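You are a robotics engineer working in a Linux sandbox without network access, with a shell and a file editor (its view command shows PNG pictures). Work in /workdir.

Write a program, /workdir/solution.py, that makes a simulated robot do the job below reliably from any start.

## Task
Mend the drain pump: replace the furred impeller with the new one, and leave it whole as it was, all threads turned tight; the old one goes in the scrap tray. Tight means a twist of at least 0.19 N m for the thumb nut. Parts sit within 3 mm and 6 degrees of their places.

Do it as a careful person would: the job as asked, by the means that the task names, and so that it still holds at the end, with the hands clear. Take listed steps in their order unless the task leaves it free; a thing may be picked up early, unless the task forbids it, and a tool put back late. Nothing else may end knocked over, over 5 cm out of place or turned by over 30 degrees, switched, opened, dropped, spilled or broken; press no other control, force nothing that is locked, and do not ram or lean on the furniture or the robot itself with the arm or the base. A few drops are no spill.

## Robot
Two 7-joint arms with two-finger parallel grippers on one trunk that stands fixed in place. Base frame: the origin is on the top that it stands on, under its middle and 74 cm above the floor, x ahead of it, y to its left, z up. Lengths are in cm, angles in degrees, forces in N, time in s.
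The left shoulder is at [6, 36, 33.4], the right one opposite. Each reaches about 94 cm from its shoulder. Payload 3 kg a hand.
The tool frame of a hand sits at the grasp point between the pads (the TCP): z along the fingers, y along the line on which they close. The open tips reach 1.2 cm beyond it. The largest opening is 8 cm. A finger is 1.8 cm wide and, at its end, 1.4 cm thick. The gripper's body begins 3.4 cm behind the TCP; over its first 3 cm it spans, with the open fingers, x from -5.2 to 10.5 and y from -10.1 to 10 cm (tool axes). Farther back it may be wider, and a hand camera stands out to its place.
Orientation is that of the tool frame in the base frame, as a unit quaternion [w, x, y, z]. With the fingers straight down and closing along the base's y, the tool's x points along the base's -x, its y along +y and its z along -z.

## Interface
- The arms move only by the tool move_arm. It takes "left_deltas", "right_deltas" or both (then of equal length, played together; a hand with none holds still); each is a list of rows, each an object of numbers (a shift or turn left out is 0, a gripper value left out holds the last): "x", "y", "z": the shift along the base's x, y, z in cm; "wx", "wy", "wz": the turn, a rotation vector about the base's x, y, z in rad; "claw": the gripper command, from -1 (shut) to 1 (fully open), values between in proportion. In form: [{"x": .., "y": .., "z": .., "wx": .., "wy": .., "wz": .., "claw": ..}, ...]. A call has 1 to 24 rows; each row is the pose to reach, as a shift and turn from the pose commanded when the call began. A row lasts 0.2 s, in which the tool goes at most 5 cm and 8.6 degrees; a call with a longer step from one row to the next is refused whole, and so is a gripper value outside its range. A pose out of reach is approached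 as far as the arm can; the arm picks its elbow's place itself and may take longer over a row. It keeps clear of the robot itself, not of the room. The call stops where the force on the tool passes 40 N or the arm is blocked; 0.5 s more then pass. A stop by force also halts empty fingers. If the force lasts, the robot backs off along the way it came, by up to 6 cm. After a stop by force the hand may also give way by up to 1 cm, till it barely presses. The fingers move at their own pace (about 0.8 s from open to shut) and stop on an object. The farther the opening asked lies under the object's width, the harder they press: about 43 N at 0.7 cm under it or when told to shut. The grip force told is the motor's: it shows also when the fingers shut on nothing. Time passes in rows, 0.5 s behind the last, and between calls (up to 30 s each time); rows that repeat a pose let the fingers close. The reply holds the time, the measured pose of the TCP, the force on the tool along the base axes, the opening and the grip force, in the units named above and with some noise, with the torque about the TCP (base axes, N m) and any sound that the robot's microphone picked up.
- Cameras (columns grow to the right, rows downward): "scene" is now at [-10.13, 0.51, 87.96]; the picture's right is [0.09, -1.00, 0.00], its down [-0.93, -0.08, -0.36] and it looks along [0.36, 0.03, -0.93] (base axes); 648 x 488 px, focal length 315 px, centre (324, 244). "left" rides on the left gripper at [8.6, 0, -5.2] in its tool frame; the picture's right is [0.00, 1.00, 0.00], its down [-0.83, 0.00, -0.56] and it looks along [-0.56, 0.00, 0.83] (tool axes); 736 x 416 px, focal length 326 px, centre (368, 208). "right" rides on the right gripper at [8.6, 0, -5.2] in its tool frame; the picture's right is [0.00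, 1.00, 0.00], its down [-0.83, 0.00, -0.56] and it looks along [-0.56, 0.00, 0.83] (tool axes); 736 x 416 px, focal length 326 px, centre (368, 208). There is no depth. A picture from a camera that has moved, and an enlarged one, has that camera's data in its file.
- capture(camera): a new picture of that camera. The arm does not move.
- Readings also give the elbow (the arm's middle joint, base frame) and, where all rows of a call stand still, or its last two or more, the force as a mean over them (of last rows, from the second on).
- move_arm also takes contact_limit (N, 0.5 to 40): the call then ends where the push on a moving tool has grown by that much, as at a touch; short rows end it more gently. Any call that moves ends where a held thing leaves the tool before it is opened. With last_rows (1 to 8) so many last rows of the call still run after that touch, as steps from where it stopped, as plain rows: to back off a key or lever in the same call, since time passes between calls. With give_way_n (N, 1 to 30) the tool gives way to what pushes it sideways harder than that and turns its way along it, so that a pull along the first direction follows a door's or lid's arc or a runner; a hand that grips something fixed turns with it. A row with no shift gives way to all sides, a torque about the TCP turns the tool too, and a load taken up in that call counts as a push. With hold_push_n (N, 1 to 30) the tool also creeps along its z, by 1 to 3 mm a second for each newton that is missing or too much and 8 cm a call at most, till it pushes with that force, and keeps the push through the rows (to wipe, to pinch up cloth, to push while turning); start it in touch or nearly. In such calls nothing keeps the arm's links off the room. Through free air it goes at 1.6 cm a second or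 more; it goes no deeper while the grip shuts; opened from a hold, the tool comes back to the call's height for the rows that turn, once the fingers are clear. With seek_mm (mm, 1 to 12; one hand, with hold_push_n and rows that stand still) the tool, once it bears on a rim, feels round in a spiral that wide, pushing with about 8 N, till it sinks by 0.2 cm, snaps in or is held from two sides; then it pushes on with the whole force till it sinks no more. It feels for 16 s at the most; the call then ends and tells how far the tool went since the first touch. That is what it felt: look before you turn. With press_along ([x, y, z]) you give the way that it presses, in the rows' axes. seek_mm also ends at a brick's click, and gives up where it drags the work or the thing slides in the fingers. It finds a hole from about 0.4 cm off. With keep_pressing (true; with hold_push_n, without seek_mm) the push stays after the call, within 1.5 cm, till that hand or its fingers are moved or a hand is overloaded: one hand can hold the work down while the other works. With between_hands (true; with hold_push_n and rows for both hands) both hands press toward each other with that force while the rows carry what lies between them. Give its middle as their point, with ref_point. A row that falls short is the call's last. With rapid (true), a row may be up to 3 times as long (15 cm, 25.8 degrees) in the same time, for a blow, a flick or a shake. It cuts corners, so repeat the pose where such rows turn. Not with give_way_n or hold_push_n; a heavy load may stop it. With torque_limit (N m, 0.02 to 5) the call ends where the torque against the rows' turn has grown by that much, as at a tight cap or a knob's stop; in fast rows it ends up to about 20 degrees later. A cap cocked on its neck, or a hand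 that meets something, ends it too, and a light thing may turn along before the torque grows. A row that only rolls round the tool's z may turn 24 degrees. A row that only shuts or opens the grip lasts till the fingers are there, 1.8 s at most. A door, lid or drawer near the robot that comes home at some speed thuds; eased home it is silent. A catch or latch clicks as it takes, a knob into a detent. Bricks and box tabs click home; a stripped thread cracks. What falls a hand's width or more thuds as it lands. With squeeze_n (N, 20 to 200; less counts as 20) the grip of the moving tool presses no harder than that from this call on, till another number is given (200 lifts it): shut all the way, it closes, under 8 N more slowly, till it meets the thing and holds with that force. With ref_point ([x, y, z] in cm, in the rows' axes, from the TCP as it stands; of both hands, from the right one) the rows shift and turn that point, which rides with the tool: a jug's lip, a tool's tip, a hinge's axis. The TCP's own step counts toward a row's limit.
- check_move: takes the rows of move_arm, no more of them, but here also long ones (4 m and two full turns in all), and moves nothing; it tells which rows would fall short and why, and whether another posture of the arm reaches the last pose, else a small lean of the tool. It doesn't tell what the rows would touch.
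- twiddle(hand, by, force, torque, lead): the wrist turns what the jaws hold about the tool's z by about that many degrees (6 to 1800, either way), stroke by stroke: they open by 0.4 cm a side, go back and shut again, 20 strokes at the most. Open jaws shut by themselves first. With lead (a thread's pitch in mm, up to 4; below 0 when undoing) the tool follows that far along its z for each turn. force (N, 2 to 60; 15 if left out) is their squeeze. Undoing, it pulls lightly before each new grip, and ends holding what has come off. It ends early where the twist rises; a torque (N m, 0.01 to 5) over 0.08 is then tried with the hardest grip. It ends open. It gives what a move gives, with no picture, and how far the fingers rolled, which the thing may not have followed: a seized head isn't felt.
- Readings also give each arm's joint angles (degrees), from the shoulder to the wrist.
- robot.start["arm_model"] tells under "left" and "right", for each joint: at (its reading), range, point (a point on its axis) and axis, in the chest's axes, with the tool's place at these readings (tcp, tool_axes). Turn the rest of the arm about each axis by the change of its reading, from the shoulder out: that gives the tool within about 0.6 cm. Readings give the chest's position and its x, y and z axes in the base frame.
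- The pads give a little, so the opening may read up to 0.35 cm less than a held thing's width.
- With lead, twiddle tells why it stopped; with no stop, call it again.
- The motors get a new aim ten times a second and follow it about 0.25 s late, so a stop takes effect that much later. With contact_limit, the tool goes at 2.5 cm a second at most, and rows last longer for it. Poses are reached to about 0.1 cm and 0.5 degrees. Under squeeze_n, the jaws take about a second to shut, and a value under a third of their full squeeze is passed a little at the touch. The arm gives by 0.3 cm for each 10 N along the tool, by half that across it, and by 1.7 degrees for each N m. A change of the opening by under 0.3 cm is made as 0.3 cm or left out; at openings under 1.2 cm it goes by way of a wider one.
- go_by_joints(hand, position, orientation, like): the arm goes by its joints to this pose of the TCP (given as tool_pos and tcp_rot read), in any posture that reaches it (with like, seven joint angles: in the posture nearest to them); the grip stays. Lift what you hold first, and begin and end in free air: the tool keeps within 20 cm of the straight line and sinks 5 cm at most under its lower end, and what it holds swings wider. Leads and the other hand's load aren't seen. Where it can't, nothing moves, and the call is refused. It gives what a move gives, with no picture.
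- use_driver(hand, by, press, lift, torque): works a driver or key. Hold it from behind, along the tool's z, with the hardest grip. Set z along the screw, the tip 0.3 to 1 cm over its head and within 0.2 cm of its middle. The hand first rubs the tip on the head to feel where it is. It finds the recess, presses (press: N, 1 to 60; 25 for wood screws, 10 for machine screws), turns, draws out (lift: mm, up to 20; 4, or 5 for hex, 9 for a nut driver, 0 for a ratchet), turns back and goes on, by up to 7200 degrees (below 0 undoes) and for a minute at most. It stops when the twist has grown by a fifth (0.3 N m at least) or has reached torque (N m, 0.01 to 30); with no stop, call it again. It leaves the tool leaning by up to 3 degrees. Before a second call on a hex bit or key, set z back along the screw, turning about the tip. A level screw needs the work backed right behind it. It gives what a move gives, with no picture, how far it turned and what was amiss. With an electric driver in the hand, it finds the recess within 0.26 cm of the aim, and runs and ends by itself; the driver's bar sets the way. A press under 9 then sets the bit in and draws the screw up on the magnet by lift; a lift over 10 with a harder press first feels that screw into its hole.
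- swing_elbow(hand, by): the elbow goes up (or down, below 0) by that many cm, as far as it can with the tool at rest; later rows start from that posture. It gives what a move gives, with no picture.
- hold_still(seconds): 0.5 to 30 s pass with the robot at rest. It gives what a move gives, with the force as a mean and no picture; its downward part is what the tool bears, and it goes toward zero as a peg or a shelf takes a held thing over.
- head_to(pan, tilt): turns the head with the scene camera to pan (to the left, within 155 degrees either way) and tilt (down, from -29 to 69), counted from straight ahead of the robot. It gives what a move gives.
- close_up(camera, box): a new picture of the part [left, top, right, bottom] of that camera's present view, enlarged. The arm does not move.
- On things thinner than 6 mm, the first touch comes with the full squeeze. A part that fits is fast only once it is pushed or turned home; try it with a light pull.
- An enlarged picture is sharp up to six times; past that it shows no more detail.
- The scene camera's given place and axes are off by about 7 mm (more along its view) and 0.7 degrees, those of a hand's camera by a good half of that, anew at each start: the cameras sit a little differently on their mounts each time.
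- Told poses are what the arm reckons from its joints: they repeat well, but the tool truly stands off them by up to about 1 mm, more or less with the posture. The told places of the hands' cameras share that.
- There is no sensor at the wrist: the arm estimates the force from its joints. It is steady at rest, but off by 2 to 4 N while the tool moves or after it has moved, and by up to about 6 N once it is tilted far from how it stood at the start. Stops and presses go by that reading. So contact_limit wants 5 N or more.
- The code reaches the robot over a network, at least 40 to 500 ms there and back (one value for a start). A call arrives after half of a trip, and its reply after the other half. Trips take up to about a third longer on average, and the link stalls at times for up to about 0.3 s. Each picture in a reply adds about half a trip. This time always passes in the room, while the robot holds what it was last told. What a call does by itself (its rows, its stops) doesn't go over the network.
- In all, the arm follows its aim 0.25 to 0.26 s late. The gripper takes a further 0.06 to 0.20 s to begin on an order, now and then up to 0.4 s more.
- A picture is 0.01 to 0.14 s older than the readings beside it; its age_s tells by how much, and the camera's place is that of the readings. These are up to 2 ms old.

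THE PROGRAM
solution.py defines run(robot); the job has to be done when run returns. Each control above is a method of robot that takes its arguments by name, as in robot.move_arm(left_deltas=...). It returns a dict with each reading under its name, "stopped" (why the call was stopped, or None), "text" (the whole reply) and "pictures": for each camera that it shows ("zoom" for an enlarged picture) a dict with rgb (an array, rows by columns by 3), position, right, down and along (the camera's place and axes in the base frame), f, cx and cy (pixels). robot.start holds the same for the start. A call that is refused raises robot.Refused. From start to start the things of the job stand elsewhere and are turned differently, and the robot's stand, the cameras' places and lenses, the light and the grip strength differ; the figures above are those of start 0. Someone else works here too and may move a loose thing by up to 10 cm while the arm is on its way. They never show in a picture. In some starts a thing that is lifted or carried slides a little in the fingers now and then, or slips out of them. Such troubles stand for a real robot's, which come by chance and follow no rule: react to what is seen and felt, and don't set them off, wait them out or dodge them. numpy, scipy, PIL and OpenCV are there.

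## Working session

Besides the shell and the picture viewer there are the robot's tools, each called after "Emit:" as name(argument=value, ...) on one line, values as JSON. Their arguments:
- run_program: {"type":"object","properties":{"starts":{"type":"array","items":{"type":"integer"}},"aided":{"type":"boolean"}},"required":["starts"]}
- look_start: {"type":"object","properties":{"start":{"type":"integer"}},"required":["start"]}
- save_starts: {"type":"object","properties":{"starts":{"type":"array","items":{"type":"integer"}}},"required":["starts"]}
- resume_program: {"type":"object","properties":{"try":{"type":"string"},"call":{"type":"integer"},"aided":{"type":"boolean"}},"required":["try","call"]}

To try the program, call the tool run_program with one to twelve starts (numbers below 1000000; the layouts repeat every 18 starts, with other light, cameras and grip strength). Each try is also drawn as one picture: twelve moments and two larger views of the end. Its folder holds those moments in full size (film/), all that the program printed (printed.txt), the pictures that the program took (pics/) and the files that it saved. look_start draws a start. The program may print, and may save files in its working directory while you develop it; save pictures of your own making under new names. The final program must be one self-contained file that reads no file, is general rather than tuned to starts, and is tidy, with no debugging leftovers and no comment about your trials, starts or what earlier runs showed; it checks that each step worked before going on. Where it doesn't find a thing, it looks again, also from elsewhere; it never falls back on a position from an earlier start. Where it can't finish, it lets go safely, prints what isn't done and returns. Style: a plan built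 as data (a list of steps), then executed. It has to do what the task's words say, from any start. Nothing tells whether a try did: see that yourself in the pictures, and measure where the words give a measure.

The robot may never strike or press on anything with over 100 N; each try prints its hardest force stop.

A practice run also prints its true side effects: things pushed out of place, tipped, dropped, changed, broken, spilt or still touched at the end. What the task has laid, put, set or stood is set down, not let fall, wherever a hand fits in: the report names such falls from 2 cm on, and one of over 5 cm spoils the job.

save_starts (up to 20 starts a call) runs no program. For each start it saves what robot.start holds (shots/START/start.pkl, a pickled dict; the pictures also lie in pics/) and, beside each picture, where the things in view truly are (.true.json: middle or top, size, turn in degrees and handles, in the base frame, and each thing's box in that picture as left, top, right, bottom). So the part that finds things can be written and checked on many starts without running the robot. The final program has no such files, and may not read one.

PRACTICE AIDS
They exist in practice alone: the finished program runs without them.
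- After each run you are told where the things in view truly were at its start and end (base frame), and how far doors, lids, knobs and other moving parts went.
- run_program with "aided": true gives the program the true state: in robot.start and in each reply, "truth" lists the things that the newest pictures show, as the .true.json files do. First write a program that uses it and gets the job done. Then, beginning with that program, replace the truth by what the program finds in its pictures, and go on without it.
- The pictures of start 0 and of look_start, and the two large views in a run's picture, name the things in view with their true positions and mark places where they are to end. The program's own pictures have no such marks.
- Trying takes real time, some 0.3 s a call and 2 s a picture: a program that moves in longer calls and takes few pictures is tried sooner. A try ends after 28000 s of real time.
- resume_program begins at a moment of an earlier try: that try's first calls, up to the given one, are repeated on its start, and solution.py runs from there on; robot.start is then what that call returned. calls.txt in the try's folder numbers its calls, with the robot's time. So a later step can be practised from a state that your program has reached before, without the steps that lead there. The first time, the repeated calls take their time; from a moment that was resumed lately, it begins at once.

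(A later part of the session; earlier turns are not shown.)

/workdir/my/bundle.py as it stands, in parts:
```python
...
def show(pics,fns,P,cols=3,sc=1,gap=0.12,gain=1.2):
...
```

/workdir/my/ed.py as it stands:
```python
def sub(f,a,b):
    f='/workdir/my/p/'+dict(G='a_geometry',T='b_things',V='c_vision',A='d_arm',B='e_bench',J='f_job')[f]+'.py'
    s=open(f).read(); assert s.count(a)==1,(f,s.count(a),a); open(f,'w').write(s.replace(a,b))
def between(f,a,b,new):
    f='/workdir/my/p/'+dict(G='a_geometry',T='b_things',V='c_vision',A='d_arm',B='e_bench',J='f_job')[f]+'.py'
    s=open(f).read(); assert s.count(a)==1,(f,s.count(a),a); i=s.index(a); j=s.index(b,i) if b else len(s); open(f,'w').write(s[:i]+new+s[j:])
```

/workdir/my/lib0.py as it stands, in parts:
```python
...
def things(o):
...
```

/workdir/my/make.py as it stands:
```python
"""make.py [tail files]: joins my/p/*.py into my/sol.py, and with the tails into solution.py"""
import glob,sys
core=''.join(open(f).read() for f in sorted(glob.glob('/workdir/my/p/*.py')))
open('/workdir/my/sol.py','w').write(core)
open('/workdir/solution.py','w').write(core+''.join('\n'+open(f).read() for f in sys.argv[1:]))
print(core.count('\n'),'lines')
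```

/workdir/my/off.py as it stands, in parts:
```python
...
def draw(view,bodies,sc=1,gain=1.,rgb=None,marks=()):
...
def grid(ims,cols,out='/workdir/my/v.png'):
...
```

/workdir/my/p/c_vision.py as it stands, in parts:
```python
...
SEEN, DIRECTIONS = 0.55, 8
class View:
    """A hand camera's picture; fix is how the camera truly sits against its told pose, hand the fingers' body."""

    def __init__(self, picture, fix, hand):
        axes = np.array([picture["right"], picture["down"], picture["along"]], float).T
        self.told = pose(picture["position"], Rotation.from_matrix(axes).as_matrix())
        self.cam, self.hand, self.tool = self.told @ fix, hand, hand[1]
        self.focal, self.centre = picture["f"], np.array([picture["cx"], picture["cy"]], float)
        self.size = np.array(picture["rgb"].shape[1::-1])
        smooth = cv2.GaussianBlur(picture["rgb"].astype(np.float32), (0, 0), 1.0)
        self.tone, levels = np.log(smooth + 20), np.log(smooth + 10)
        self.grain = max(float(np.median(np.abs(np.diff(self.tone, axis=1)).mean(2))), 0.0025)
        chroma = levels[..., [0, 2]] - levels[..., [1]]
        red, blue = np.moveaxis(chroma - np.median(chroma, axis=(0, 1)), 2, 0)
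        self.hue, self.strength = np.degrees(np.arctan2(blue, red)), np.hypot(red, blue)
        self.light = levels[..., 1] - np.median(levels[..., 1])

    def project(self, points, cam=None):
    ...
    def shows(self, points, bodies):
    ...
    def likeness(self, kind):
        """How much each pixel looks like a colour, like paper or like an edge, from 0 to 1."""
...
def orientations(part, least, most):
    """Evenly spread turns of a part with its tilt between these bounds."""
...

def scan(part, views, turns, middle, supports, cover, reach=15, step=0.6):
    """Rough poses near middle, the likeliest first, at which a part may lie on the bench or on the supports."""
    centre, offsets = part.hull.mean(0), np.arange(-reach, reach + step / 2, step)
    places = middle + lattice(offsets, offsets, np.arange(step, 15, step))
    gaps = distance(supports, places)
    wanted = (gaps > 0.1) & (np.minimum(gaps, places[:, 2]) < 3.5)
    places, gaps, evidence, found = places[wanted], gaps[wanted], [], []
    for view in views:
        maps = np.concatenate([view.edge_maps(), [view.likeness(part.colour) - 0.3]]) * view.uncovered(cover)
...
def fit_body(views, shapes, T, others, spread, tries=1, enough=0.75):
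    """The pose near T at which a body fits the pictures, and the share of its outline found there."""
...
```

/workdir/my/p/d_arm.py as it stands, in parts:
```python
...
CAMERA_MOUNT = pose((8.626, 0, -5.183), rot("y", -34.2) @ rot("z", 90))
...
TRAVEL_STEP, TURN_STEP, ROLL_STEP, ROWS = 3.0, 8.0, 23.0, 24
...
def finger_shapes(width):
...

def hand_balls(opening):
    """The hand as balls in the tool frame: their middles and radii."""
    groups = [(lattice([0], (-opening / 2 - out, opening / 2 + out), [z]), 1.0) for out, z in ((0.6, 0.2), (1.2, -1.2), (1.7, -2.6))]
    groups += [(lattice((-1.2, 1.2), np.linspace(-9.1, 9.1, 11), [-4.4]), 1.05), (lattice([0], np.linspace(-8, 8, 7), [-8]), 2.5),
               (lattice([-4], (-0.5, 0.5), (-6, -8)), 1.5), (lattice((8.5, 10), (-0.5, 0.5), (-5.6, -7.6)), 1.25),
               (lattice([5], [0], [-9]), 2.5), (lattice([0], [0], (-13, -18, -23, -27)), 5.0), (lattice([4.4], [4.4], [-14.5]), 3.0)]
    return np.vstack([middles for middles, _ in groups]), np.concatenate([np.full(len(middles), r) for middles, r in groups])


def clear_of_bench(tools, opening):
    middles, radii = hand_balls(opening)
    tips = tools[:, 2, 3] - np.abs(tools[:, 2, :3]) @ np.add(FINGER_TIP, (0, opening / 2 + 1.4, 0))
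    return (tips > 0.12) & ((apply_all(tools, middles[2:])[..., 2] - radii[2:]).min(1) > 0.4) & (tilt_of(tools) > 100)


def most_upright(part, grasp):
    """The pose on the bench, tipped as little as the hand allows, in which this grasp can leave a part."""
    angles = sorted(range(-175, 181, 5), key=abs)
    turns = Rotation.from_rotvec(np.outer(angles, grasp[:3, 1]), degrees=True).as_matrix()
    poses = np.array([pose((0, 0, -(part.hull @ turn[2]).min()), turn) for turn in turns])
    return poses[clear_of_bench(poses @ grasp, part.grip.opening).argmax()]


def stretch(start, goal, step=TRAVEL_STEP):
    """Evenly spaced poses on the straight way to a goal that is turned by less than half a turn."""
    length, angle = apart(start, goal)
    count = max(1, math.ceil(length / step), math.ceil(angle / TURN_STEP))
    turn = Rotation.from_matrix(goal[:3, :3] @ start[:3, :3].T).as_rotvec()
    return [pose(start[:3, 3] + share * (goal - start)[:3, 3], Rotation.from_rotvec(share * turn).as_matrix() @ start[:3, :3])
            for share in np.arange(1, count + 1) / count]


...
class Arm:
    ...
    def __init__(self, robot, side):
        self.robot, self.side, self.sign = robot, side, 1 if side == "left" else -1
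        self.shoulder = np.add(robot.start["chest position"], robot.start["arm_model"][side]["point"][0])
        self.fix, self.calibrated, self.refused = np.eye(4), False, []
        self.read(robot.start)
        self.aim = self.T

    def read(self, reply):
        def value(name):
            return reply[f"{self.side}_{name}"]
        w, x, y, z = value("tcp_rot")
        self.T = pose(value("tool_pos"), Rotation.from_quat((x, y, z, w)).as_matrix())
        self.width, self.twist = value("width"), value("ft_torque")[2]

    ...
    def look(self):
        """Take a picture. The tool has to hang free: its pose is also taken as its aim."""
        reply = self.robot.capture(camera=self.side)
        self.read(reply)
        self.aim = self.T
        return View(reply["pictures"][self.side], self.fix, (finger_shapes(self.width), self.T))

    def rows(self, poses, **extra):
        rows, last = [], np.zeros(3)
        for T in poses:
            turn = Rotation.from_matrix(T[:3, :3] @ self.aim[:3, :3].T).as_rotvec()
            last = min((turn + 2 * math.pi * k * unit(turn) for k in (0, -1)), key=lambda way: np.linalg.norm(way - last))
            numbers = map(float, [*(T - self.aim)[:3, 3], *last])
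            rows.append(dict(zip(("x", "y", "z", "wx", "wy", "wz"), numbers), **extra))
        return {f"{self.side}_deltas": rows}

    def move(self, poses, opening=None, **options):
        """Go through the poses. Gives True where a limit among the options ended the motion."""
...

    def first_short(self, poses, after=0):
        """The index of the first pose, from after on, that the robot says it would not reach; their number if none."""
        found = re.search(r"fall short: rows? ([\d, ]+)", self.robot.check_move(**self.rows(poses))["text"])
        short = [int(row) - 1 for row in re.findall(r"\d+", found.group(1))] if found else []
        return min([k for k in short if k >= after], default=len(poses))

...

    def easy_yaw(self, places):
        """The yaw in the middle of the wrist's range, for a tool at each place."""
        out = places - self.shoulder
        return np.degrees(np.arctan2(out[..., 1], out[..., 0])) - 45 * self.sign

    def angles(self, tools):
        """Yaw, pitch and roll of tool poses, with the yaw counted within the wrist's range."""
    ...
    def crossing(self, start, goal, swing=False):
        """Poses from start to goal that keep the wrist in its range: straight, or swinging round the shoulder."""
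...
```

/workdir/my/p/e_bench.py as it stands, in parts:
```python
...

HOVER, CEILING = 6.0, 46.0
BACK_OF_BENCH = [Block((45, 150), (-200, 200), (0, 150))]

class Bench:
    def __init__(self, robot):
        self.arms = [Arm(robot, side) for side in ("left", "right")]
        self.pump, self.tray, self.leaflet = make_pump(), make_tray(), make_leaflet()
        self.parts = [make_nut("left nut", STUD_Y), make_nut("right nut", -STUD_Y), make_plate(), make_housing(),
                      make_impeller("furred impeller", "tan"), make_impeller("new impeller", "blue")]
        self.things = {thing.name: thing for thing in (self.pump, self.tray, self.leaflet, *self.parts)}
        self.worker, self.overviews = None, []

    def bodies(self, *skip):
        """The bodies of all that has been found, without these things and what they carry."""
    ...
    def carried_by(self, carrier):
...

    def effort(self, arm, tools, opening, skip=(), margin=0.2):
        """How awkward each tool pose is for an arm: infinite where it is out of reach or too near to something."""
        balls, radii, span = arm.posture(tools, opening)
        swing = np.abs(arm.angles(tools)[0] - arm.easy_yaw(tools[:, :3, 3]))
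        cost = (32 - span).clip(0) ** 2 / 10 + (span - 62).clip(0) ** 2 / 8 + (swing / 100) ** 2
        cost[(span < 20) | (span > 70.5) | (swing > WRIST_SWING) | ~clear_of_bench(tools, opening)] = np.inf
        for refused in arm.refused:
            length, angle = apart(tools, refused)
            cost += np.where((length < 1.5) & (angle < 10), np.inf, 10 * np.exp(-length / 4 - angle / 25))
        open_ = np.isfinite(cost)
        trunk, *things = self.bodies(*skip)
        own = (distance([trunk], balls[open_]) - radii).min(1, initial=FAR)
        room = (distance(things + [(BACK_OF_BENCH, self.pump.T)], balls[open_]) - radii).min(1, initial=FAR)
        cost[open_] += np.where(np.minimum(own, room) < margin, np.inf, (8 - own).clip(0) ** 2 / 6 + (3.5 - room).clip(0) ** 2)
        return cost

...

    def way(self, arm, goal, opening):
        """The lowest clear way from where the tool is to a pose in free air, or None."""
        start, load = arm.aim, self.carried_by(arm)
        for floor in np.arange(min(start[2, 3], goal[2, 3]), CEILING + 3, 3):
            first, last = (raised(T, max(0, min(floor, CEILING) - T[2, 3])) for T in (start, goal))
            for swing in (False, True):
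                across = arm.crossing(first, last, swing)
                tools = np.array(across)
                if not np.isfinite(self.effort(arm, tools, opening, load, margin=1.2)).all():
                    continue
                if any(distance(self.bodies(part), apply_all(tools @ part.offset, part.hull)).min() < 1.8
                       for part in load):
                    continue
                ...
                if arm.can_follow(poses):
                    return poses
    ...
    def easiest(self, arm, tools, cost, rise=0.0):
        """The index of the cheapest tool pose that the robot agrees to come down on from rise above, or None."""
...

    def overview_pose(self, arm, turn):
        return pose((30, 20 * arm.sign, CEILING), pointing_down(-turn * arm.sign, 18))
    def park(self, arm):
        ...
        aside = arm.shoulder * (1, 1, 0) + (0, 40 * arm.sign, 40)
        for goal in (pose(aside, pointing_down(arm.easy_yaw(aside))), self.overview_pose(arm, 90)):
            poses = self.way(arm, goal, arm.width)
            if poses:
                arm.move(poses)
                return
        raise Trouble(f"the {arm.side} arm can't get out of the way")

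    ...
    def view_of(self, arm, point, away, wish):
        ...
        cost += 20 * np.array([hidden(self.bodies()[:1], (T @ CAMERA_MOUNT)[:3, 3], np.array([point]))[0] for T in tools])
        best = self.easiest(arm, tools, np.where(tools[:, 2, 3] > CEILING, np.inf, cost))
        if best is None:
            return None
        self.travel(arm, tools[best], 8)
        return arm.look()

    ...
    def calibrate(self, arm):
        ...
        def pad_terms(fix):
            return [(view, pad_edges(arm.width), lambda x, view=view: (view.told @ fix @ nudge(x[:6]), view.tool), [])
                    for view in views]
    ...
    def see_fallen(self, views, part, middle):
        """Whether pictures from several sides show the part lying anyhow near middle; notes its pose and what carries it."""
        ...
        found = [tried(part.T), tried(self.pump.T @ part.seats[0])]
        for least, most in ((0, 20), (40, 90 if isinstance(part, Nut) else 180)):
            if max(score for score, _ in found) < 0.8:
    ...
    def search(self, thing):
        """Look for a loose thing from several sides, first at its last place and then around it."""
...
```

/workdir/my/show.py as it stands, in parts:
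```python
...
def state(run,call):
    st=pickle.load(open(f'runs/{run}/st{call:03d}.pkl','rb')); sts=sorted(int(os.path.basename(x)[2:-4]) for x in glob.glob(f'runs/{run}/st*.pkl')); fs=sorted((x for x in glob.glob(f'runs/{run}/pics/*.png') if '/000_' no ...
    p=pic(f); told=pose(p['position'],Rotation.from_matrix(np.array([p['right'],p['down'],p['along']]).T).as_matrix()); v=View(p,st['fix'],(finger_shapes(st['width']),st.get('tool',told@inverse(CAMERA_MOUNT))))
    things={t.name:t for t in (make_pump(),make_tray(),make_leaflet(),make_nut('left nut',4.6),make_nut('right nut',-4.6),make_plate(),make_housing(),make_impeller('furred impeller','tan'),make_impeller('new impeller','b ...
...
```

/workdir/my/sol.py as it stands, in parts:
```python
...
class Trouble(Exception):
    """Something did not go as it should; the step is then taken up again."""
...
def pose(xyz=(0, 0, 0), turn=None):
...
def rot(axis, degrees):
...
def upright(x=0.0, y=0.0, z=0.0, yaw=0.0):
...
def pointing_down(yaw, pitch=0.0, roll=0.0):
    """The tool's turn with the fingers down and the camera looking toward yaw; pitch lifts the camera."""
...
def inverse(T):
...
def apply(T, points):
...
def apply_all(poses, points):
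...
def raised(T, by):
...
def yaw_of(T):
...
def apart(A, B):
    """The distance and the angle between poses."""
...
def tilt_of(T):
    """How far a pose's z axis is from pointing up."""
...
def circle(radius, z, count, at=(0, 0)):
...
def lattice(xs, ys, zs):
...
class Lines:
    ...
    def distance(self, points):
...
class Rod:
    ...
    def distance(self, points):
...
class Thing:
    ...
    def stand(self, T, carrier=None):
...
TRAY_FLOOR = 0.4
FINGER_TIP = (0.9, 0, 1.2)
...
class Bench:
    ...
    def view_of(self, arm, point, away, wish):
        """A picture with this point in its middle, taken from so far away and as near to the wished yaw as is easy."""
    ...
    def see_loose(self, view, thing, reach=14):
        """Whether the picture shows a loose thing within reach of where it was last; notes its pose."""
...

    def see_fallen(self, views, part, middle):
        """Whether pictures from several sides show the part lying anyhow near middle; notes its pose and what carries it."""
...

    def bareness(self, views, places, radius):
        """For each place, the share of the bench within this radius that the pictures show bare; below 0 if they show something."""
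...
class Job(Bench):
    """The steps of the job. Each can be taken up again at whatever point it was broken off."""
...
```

```bash
cd /workdir; cat > /tmp/e.py <<'EOF'
import sys; sys.path.insert(0,'/workdir/my')
from ed import *
between('V','''    """A hand camera's picture;''','        self.focal,','''    """A hand camera's picture, with the tool at this place and the jaws so wide; fix is how the camera sits on its mount."""

    def __init__(self, picture, place, width, fix):
        axes = Rotation.from_matrix(np.array([picture["right"], picture["down"], picture["along"]], float).T)
        self.tool = pose(place, axes.as_matrix() @ CAMERA_MOUNT[:3, :3].T)
        self.mount, self.hand = self.tool @ CAMERA_MOUNT, (finger_shapes(width), self.tool)
        self.cam = self.mount @ fix
''')
between('A','        reply = self.robot.capture(camera=self.side)','    def rows','''        view = View(self.robot.capture(camera=self.side)["pictures"][self.side], self.T[:3, 3], self.width, self.fix)
        self.T = self.aim = view.tool
        return view

''')
s=open('/workdir/my/p/e_bench.py').read().replace('view.told','view.mount'); open('/workdir/my/p/e_bench.py','w').write(s)

# the hand
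between('A','def hand_balls','def stretch','''def hand_balls(opening):
    """The hand as balls in the tool frame: their middles and radii."""
    def on_fingers(xs, outs, zs):
        return lattice(xs, np.outer((-1, 1), np.add(outs, opening / 2)).ravel(), zs)
    groups = [(on_fingers((-0.47, 0.47), (0.43, 1), (0.77, -0.05)), 0.45), (on_fingers([0], [1.2], [-1.2]), 1.0),
              (on_fingers([0], [1.7], [-2.6]), 1.0), (lattice((-1.2, 1.2), np.linspace(-9.1, 9.1, 11), [-4.4]), 1.05),
              (lattice([0], np.linspace(-8, 8, 7), [-8]), 2.5), (lattice([-4], (-0.5, 0.5), (-6, -8)), 1.5),
              (lattice((8.5, 10), (-0.5, 0.5), (-5.6, -7.6)), 1.25), (lattice([5], [0], [-9]), 2.5),
              (lattice([0], [0], (-13, -18, -23, -27)), 5.0), (lattice([4.4], [4.4], [-14.5]), 3.0)]
    return np.vstack([middles for middles, _ in groups]), np.concatenate([np.full(len(middles), r) for middles, r in groups])


def room_below(tools, opening):
    """How far the hand may sink from each tool pose before it is all but on the bench."""
    middles, radii = hand_balls(opening)
    tips = tools[..., 2, 3] - np.abs(tools[..., 2, :3]) @ np.add(FINGER_TIP, (0, opening / 2 + 1.4, 0))
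    others = apply_all(tools, middles[radii >= 1])[..., 2] - radii[radii >= 1]
    return np.minimum(tips - 0.1, others.min(-1) - 0.4)


def most_upright(part, grasp):
    """The pose, tipped as little as the hand allows and on the bench or just over it, in which this grasp can leave a part."""
    turns = Rotation.from_rotvec(np.outer(range(-175, 181, 5), grasp[:3, 1]), degrees=True).as_matrix()
    poses = np.array([pose((0, 0, -(part.hull @ turn[2]).min()), turn) for turn in turns])
    gaps = -room_below(poses @ grasp, part.grip.opening).clip(None, 0)
    best = np.where((gaps < 1.2) & (tilt_of(poses @ grasp) > 101), tilt_of(poses) + 15 * gaps, np.inf).argmin()
    return raised(poses[best], gaps[best] + 0.01 * (gaps[best] > 0))


''')
sub('A','''        self.shoulder = np.add(robot.start["chest position"], robot.start["arm_model"][side]["point"][0])
''','''        self.model, self.chest = robot.start["arm_model"][side], np.array(robot.start["chest position"])
        self.shoulder = self.chest + self.model["point"][0]
''')
sub('A','''self.width, self.twist = value("width"), value("ft_torque")[2]''','''self.width, self.twist, self.joints = value("width"), value("ft_torque")[2], np.array(value("joint angles"))''')
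between('A','    def first_short','    def easy_yaw','''    def raise_elbow(self):
        """Bring the elbow back up once it has wandered far round."""
        if abs(self.joints[2]) > 40:
            with contextlib.suppress(self.robot.Refused):
                self.read(self.robot.swing_elbow(hand=self.side, by=20))
                self.aim = self.T

    def first_short(self, poses, after=0):
        """The index of the first pose, from after on, that the robot says it would not reach; their number if none."""
        found = re.search(r"fall short: rows? ([\\d, ]+)", self.robot.check_move(**self.rows(poses))["text"])
        short = [int(row) - 1 for row in re.findall(r"\\d+", found.group(1))] if found else []
        return min([k for k in short if k >= after], default=len(poses))

    def reaches(self, poses, lead_in=()):
        """Whether the robot says it would reach all these poses, coming by way of the lead-in."""
        def thinned(some, count):
            return [some[k] for k in np.unique(np.linspace(len(some) - 1, 0, min(count, len(some))).round().astype(int))]
        lead_in = thinned(lead_in, ROWS // 2)
        poses = lead_in + thinned(poses, ROWS - len(lead_in))
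        return self.first_short(poses, len(lead_in)) == len(poses)

    def links(self, joints):
        """The tool's pose, and each joint's point and axis, at these joint angles."""
        T, points, axes = pose(self.chest), [], []
        for point, axis, angle in zip(self.model["point"], self.model["axis"], np.radians(joints - self.model["at"])):
            points.append(apply(T, point))
            axes.append(T[:3, :3] @ axis)
            turn = cv2.Rodrigues(np.multiply(axis, angle))[0]
            T = T @ pose(point - turn @ point, turn)
        return T @ pose(self.model["tcp"], np.transpose(self.model["tool_axes"])), np.array(points), np.array(axes)

    def elbow_along(self, poses):
        """The two bends of the elbow, now and at each pose, as the robot turns its joints as little as it can."""
        joints, found = self.joints, []
        for goal in poses + poses[-1:]:
            for share in (1 / 3, 1 / 2, 1):
                T, points, axes = self.links(joints)
                found.append(points[2:4])
                slopes = np.c_[np.cross(axes, T[:3, 3] - points) / 100, axes].T
                gap = np.r_[(goal - T)[:3, 3] / 100, cv2.Rodrigues(goal[:3, :3] @ T[:3, :3].T)[0].ravel()]
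                joints = joints + np.degrees(slopes.T @ np.linalg.solve(slopes @ slopes.T + 1e-5 * np.eye(6), share * gap))
        return np.array(found[::3])

''')
# the bench
sub('B','''~clear_of_bench(tools, opening)] = np.inf''','''(room_below(tools, opening) < 0)] = np.inf''')
sub('B','HOVER, CEILING = 6.0, 46.0','HOVER, CEILING, ELBOW_ROOM = 6.0, 46.0, 10.0')
between('B','    def way(self','    def overview_pose','''    def first_too_near(self, arm, poses):
        """The index of the first pose that would take the elbow too near the back of the bench; their number if none."""
        now, *gaps = distance([(BACK_OF_BENCH, self.pump.T)], arm.elbow_along(poses)).min(1)
        return next((k for k, gap in enumerate(gaps) if gap < min(ELBOW_ROOM, now - 0.1)), len(poses))

    def can_follow(self, arm, poses, lead_in=()):
        whole = [*lead_in, *poses]
        return self.first_too_near(arm, whole) == len(whole) and arm.reaches(poses, lead_in)

    def travel(self, arm, goal, opening=None):
        """Go to a pose in free air by the lowest clear way, if there is one; an empty hand opens as asked on the way."""
        start, load = arm.aim, self.carried_by(arm)
        for floor, swing in itertools.product(np.arange(min(start[2, 3], goal[2, 3]), CEILING + 3, 3), (False, True)):
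            first, last = (raised(T, max(0, min(floor, CEILING) - T[2, 3])) for T in (start, goal))
            across = arm.crossing(first, last, swing)
            tools, poses = np.array(across), stretch(start, first) + across + stretch(last, goal)
            if (np.isfinite(self.effort(arm, tools, max(arm.width, opening or 0), load, margin=1.2, wary=False)).all()
                    and all(distance(self.bodies(part), apply_all(tools @ part.offset, part.hull)).min() > 1.8 for part in load)
                    and self.can_follow(arm, poses)):
                arm.move(poses, opening)
                return True
        return False

    def go_over_easiest(self, arm, tools, cost, opening=None, rise=HOVER):
        """Go to rise above the cheapest tool pose that the arm can come down on from there; gives its index, or None."""
        arm.raise_elbow()
        for _ in range(40):
            best = cost.argmin()
            if not np.isfinite(cost[best]):
                return None
            over = raised(tools[best], rise)
            high = max(arm.aim[2, 3], over[2, 3], 25)
            first, last = (raised(T, high - T[2, 3]) for T in (arm.aim, over))
            lead_in = [first, *arm.crossing(first, last, swing=True), *stretch(last, over, 8)]
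            if self.can_follow(arm, stretch(over, tools[best], 2), lead_in) and self.travel(arm, over, opening):
                return best
            arm.refused.append(tools[best])
            cost = cost + shunning(tools, tools[best])
        return None

''')
sub('B','''        for goal in (pose(aside, pointing_down(arm.easy_yaw(aside))), self.overview_pose(arm, 90)):
            poses = self.way(arm, goal, arm.width)
            if poses:
                arm.move(poses)
                return
        raise Trouble(f"the {arm.side} arm can't get out of the way")''','''        arm.raise_elbow()
        if not (self.travel(arm, pose(aside, pointing_down(arm.easy_yaw(aside)))) or self.travel(arm, self.overview_pose(arm, 90))):
            raise Trouble(f"the {arm.side} arm can't get out of the way")''')
sub('B','''        best = self.easiest(arm, tools, np.where(tools[:, 2, 3] > CEILING, np.inf, cost))
        if best is None:
            return None
        self.travel(arm, tools[best], 8)
        return arm.look()''','''        cost[tools[:, 2, 3] > CEILING] = np.inf
        return None if self.go_over_easiest(arm, tools, cost, 8, rise=0) is None else arm.look()''')
sub('B','''        for refused in arm.refused:
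            length, angle = apart(tools, refused)
            cost += np.where((length < 1.5) & (angle < 10), np.inf, 10 * np.exp(-length / 4 - angle / 25))
''','''        cost += sum(shunning(tools, refused) for refused in arm.refused if wary)
''')
sub('B','''    def effort(self, arm, tools, opening, skip=(), margin=0.2):
        """How awkward each tool pose is for an arm: infinite where it is out of reach or too near to something."""''','''    def effort(self, arm, tools, opening, skip=(), margin=0.2, wary=True):
        """How awkward each tool pose is for an arm: infinite where it is out of reach or too near to something,
        and if wary, also where the arm has failed before."""''')
sub('B','''class Bench:''','''def shunning(tools, failed):
    """The extra cost of tool poses for being like one that has failed."""
    length, angle = apart(tools, failed)
    return np.where((length < 1.5) & (angle < 10), np.inf, 10 * np.exp(-length / 4 - angle / 25))


class Bench:''')
sub('B','((0, 20), (40, 90 if isinstance(part, Nut) else 180))','((0, 20), (40, 180))')
EOF
python3 /tmp/e.py; python3 - <<'EOF'
s=open('/workdir/my/show.py').read()
a=s.index("told=pose(p['position']"); b=s.index('\n',a)
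s=s[:a]+"told=pose(p['position'],Rotation.from_matrix(np.array([p['right'],p['down'],p['along']]).T).as_matrix()); v=View(p,st.get('tool',told@inverse(CAMERA_MOUNT))[:3,3],st['width'],st['fix'])"+s[b:]
open('/workdir/my/show.py','w').write(s)
EOF
python3 my/make.py
cat > my/fall.py <<'EOF'
"""fall.py run:call:part ... : see_fallen offline on the three pictures up to that call"""
from show import *
class FakeRobot:
    Refused=KeyError
    def __init__(s): s.start=pickle.load(open('/workdir/shots/0/start.pkl','rb'))
def bench_at(run,call,n=3):
    sts=sorted(int(os.path.basename(x)[2:-4]) for x in glob.glob(f'runs/{run}/st*.pkl')); calls=[c for c in sts if c<=call][-n:]
    S=[state(run,c) for c in calls]; job=Job(FakeRobot())
    for n,(T,c) in S[-1][3]['things'].items(): job.things[n].stand(T,job.things.get(c))
    return job,S
def sheet(job,S,part,size=150):
    ims=[]
    for v,rgb,_,_ in S:
        sc=200/size; im=draw(v,[part.body],sc=sc,rgb=rgb,gain=1.3); u,w=(v.project(part.centre)*sc).astype(int); im=np.pad(im,((100,100),(100,100),(0,0)))
        u=np.clip(u,0,im.shape[1]-200); w=np.clip(w,0,im.shape[0]-200); ims.append(im[w:w+200,u:u+200])
    return ims
if __name__=='__main__':
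    ims=[]
    for a in sys.argv[1:]:
        run,call,name=a.split(':'); run=run if '_' in run else '028_start'+run
        job,S=bench_at(run,int(call)); part=[p for p in job.parts if p.name.startswith(name)][0]; part.lost=True; t=time.time()
        views=[s[0] for s in S]; mid=np.mean([apply(v.cam,(0,0,29)) for v in views],0)*(1,1,0); part.stand(upright(*mid)); part.lost=True
        ok=job.see_fallen(views,part,mid); sup=fit_body(views,part.shapes,part.T,job.bodies(part),(.01,)*6)[1]
        print(a,ok,part.centre,'tilt',round(float(tilt_of(part.T))),'yaw',round(yaw_of(part.T)),getattr(part.carrier,'name',None),f'{sup:.2f} {time.time()-t:.0f}s',flush=True)
        pickle.dump((part.T,getattr(part.carrier,'name',None)),open(f'/tmp/f_{run}_{call}.pkl','wb'))
        ims+=sheet(job,S,part,40+20*part.radius)
    grid(ims,6)
EOF
python3 my/fall.py 2:99:left 5:93:left 5:407:right 6:147:right 8:93:left 10:148:left 11:93:left 12:95:left 12:178:right 13:147:right 16:183:right 16:198:right
```

```text
1572 lines
2:99:left True [ 35.45 -17.59  11.72] tilt 1 yaw 0 None 0.98 3s
5:93:left True [ 29.02 -11.44   0.63] tilt 0 yaw 0 None 0.61 7s
5:407:right True [8.17 8.77 1.2 ] tilt 89 yaw 43 None 0.87 6s
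6:147:right True [ 19.8  -18.51   0.23] tilt 6 yaw 0 None 0.89 3s
8:93:left True [31.48  9.12 12.12] tilt 43 yaw -2 None 0.90 3s
10:148:left True [30.74 27.63  0.02] tilt 6 yaw 0 None 0.82 3s
11:93:left True [42.64  5.8   0.63] tilt 0 yaw 0 None 0.83 2s
12:95:left True [ 34.08 -11.02   0.59] tilt 5 yaw 0 None 0.91 2s
12:178:right True [25.85 -0.9  11.73] tilt 1 yaw 0 None 0.89 2s
13:147:right True [45.22  7.23  0.63] tilt 0 yaw 0 None 0.68 5s
16:183:right True [35.77  7.87  6.39] tilt 79 yaw -38 None 0.65 5s
16:198:right True [34.98  6.55  5.62] tilt 94 yaw -76 None 0.64 5s
```

View /workdir/my/v.png

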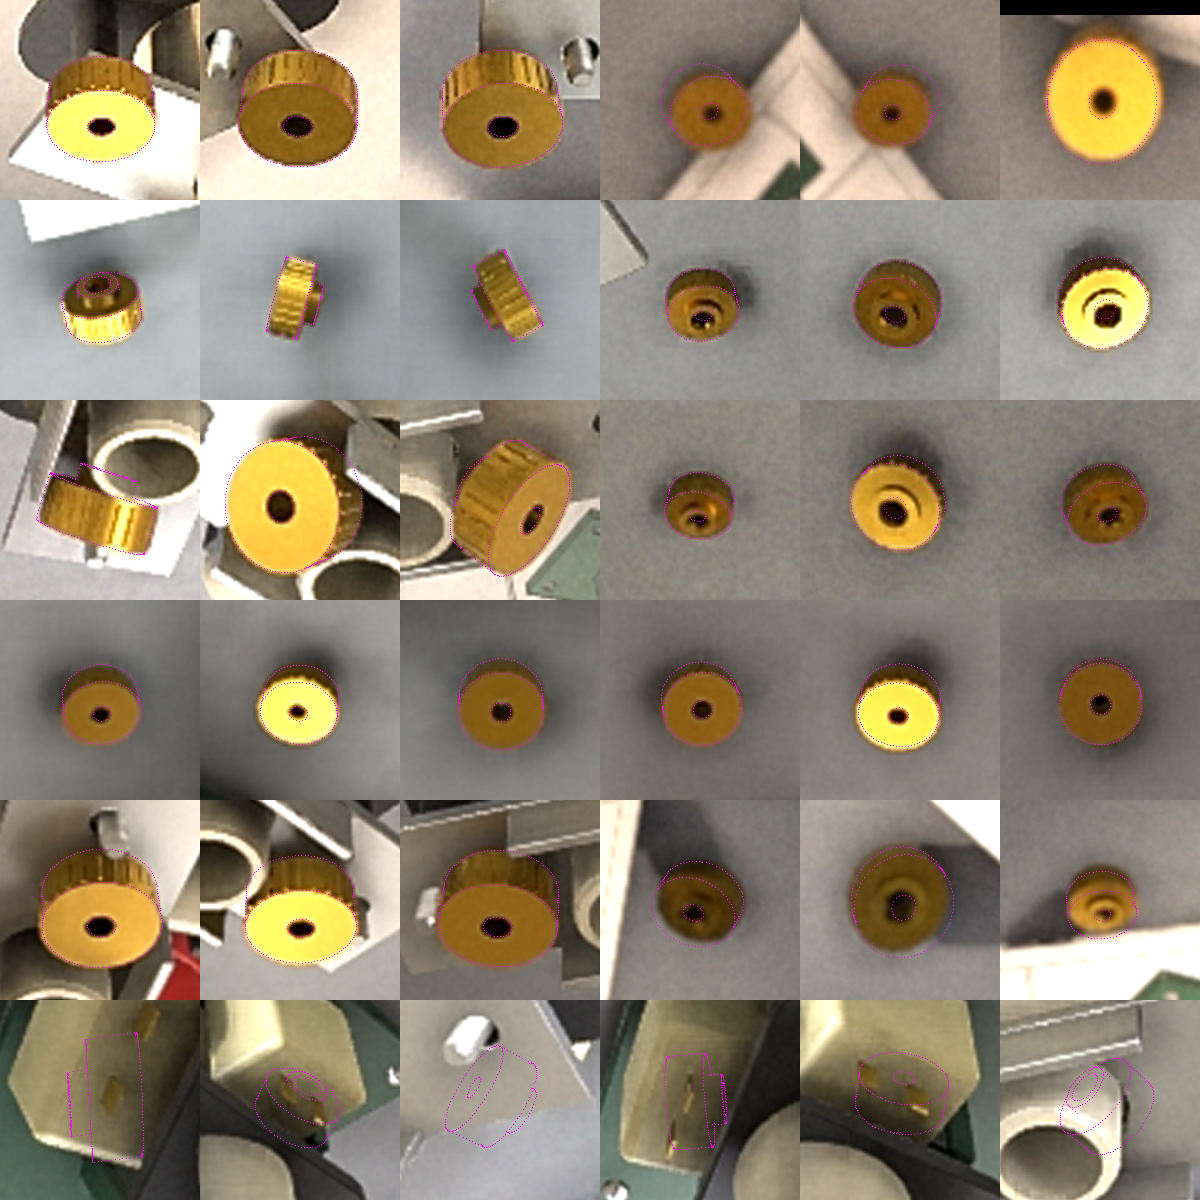

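```bash
cd /workdir; cat > /tmp/e.py <<'EOF'
import sys; sys.path.insert(0,'/workdir/my')
from ed import *
between('B','    def see_fallen','    def bareness','''    def best_lie(self, views, part, starts):
        """Fit a part from each start. Gives the best pose, and its credit: for outline, colour and resting on something."""
        others, colours = self.bodies(part), [view.likeness(part.colour) for view in views]
        twins = [other.centre for other in self.parts if other is not part and other.radius == part.radius]

        def tried(start):
            T, support = fit_body(views, part.shapes, start, others, (0.4, 0.4, 0.4, 8, 8, 8))
            hull, centre = apply(T, part.hull), apply(T, part.hull.mean(0))
            inner = centre + 0.7 * (hull - centre)
            pixels = [view.project(inner[view.shows(inner, others)]).astype(int) for view in views]
            shown = np.concatenate([colour[uv[:, 1], uv[:, 0]] for colour, uv in zip(colours, pixels)])
            if len(shown) < len(inner) / 2 or any(np.linalg.norm(centre - twin) < part.radius for twin in twins):
                return 0.0, T
            gap = min(hull[:, 2].min(), distance(others, hull).min())
            doubts = 0.25 * (1 - len(shown) / len(views) / len(inner)), 0.5 * (0.7 - shown.mean()), 0.5 * (abs(gap) - 0.1)
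            if globals().get("DEBUG"): DEBUG.append((support - np.clip(doubts, 0, 0.25).sum(), support, doubts))
            return support - np.clip(doubts, 0, 0.25).sum(), T
        return max(map(tried, starts), key=lambda pair: pair[0])

    def see_fallen(self, views, part, middle, reach):
        """The pose in which pictures from several sides best show the part lying within reach of middle, and its credit."""
        supports, cover = self.bodies(part, self.leaflet)[1:], self.bodies(self.pump, self.tray, part)
        credit, T = self.best_lie(views, part, [part.T, self.pump.T @ part.seats[0]])
        for least, most in ((0, 20), (40, 180)):
            if credit < 0.8:
                starts = scan(part, views, orientations(part, least, most), middle, supports, cover, reach)
                credit, T = self.best_lie(views, part, [T, *starts[:20]])
        pivot = pose((0, 0, part.hull[:, 2].mean()))
        turns = [rot("z", spin) for spin in range(0, part.symmetry, 20)] + [rot("x", 180)]
        return self.best_lie(views, part, [T @ pivot @ pose(turn=turn) @ inverse(pivot) for turn in turns])

    def note_lie(self, part, T):
        """Note that a part has been found at this pose: on its place on the pump, in the tray or loose."""
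        off_seat = (inverse(self.pump.T) @ T)[:3, 3] - part.seats[0, :3, 3]
        in_tray = np.abs(apply(inverse(self.tray.T) @ T, part.hull.mean(0)))
        carrier, floor = (self.tray, TRAY_FLOOR) if np.all(in_tray < (5.9, 4.4, 3)) else (None, 0)
        if tilt_of(T) < 4 and np.hypot(*off_seat[:2]) < 0.3 and -0.3 < off_seat[2] < 1.2:
            part.stand(upright(*T[:3, 3], yaw_of(T)), self.pump)
        elif tilt_of(T) < 8 and T[2, 3] < floor + 0.2:
            part.stand(upright(*T[:2, 3], floor, yaw_of(T)), carrier)
        else:
            part.stand(T, carrier)

    def views_of(self, point, away):
        """Pictures of a point from up to three sides, taken one by one."""
        for turn in (0, 115, -115):
            view = self.view_of(self.worker, point, away, self.worker.easy_yaw(point) + turn)
            if view:
                yield view

    def search(self, thing):
        """Look for a loose thing from several sides, first at its last place and then around it; look closely at a find."""
        last = thing.T[:3, 3] * (1, 1, 0)
        for place in (last, *sorted(circle(20, 0, 6, last), key=np.linalg.norm), *circle(40, 0, 10, last)):
            views = []
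            for view in self.views_of(place + (0, 0, 3), 29):
                if not thing.lost and self.see_loose(view, thing, reach=40):
                    return
                views.append(view)
            if thing not in self.parts or len(views) < 2:
                continue
            credit, T = self.see_fallen(views, thing, place, 15)
            if credit > 0.4:
                centre, before = apply(T, thing.hull.mean(0)), thing.T
                views = list(self.views_of(centre, 14 + thing.radius)) or views
                thing.carrier, thing.offset, thing.lost = None, T, True
                credit, T = self.see_fallen(views, thing, centre * (1, 1, 0), 3)
                if credit > SEEN:
                    self.note_lie(thing, T)
                    return
        raise Trouble(f"the {thing.name} can't be found")

''')
sub('V','reach=15, step=0.6','reach, step=0.6')
EOF
python3 /tmp/e.py; python3 my/make.py; python3 - <<'EOF'
s=open('/workdir/my/fall.py').read()
s=s.replace("ok=job.see_fallen(views,part,mid); sup=fit_body(views,part.shapes,part.T,job.bodies(part),(.01,)*6)[1]","import sol; sol.DEBUG=[(0,0,(0,0,0))]; sup,T=job.see_fallen(views,part,mid,15); job.note_lie(part,T); d=[x for x in sol.DEBUG if x[0]==sup][0]; ok=np.r_[d[1],d[2]]")
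open('/workdir/my/fall.py','w').write(s)
EOF
(python3 my/fall.py 2:99:left 5:93:left 5:407:right 6:147:right 8:93:left 10:148:left 11:93:left 12:95:left 12:178:right 13:147:right 16:183:right 16:198:right 4:210:furred 4:267:new 11:282:furred 0:276:new 11:428:clamp 2:224:clamp 0:193:pump 14:424:pump 14:441:pump 11:231:pump 2:351:pump 11:218:pump)
```

```text
1601 lines
2:99:left [ 0.98  0.   -0.12 -0.04] [ 35.45 -17.59  11.72] tilt 1 yaw 1 None 0.98 4s
5:93:left [ 0.73  0.   -0.14 -0.01] [ 29.01 -11.45   0.63] tilt 0 yaw 0 None 0.73 8s
5:407:right [ 0.87  0.   -0.14 -0.04] [8.17 8.77 1.19] tilt 89 yaw 42 None 0.87 8s
6:147:right [ 0.81  0.   -0.12  0.08] [ 19.85 -18.56   0.73] tilt 170 yaw -180 None 0.73 8s
8:93:left [ 0.93  0.03 -0.14 -0.05] [31.48  9.11 12.12] tilt 43 yaw -2 None 0.90 4s
10:148:left [ 0.61  0.   -0.1   0.05] [30.55 27.24  1.05] tilt 65 yaw 26 None 0.57 7s
11:93:left [ 0.96  0.   -0.13 -0.02] [42.64  5.79  0.63] tilt 0 yaw 0 None 0.96 3s
12:95:left [ 0.94  0.   -0.13 -0.02] [ 34.08 -11.07   0.63] tilt 0 yaw 0 None 0.94 3s
12:178:right [ 0.89  0.   -0.13 -0.05] [25.85 -0.9  11.73] tilt 1 yaw 0 None 0.89 3s
13:147:right [ 0.81  0.   -0.13  0.12] [45.17  7.21  0.42] tilt 15 yaw 33 None 0.68 8s
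16:183:right [ 0.73  0.1  -0.14 -0.05] [34.58  7.04  5.38] tilt 110 yaw 179 None 0.62 8s
16:198:right [ 0.71  0.08 -0.11 -0.05] [35.26  6.77  6.05] tilt 31 yaw -1 None 0.63 9s
4:210:furred [ 0.72  0.04 -0.15 -0.05] [31.11  1.93  7.76] tilt 173 yaw 10 None 0.68 15s
4:267:new [ 0.93  0.12 -0.15 -0.03] [23.27  5.87  1.48] tilt 130 yaw 142 None 0.81 13s
11:282:furred [ 0.72  0.04 -0.14 -0.05] [30.91  6.84  7.91] tilt 168 yaw -1 None 0.68 15s
0:276:new [ 0.85  0.   -0.15 -0.02] [27.71 -4.15  0.91] tilt 0 yaw 16 None 0.85 5s
11:428:clamp [ 0.89  0.03 -0.14  0.02] [21.06  8.64  0.51] tilt 0 yaw 2 None 0.84 7s
2:224:clamp [ 0.91  0.   -0.15 -0.03] [29.17 -4.37  0.51] tilt 0 yaw 130 None 0.91 7s
0:193:pump [ 0.89  0.   -0.14 -0.04] [14.94 11.48  2.27] tilt 0 yaw 7 None 0.89 9s
14:424:pump [ 0.95  0.08 -0.15 -0.  ] [14.45 22.11  2.62] tilt 128 yaw -12 None 0.86 77s
14:441:pump [ 0.91  0.   -0.13 -0.02] [14.4  22.04  2.57] tilt 128 yaw -12 None 0.91 48s
11:231:pump [ 0.97  0.04 -0.15 -0.03] [35.81 38.23  2.48] tilt 90 yaw 158 None 0.93 52s
2:351:pump [ 0.6   0.16  0.07 -0.05] [ 40.9  -20.41   4.81] tilt 98 yaw 120 None 0.37 70s
11:218:pump [ 0.48  0.06  0.14 -0.05] [33.61  6.87  7.83] tilt 63 yaw 167 None 0.28 78s
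```

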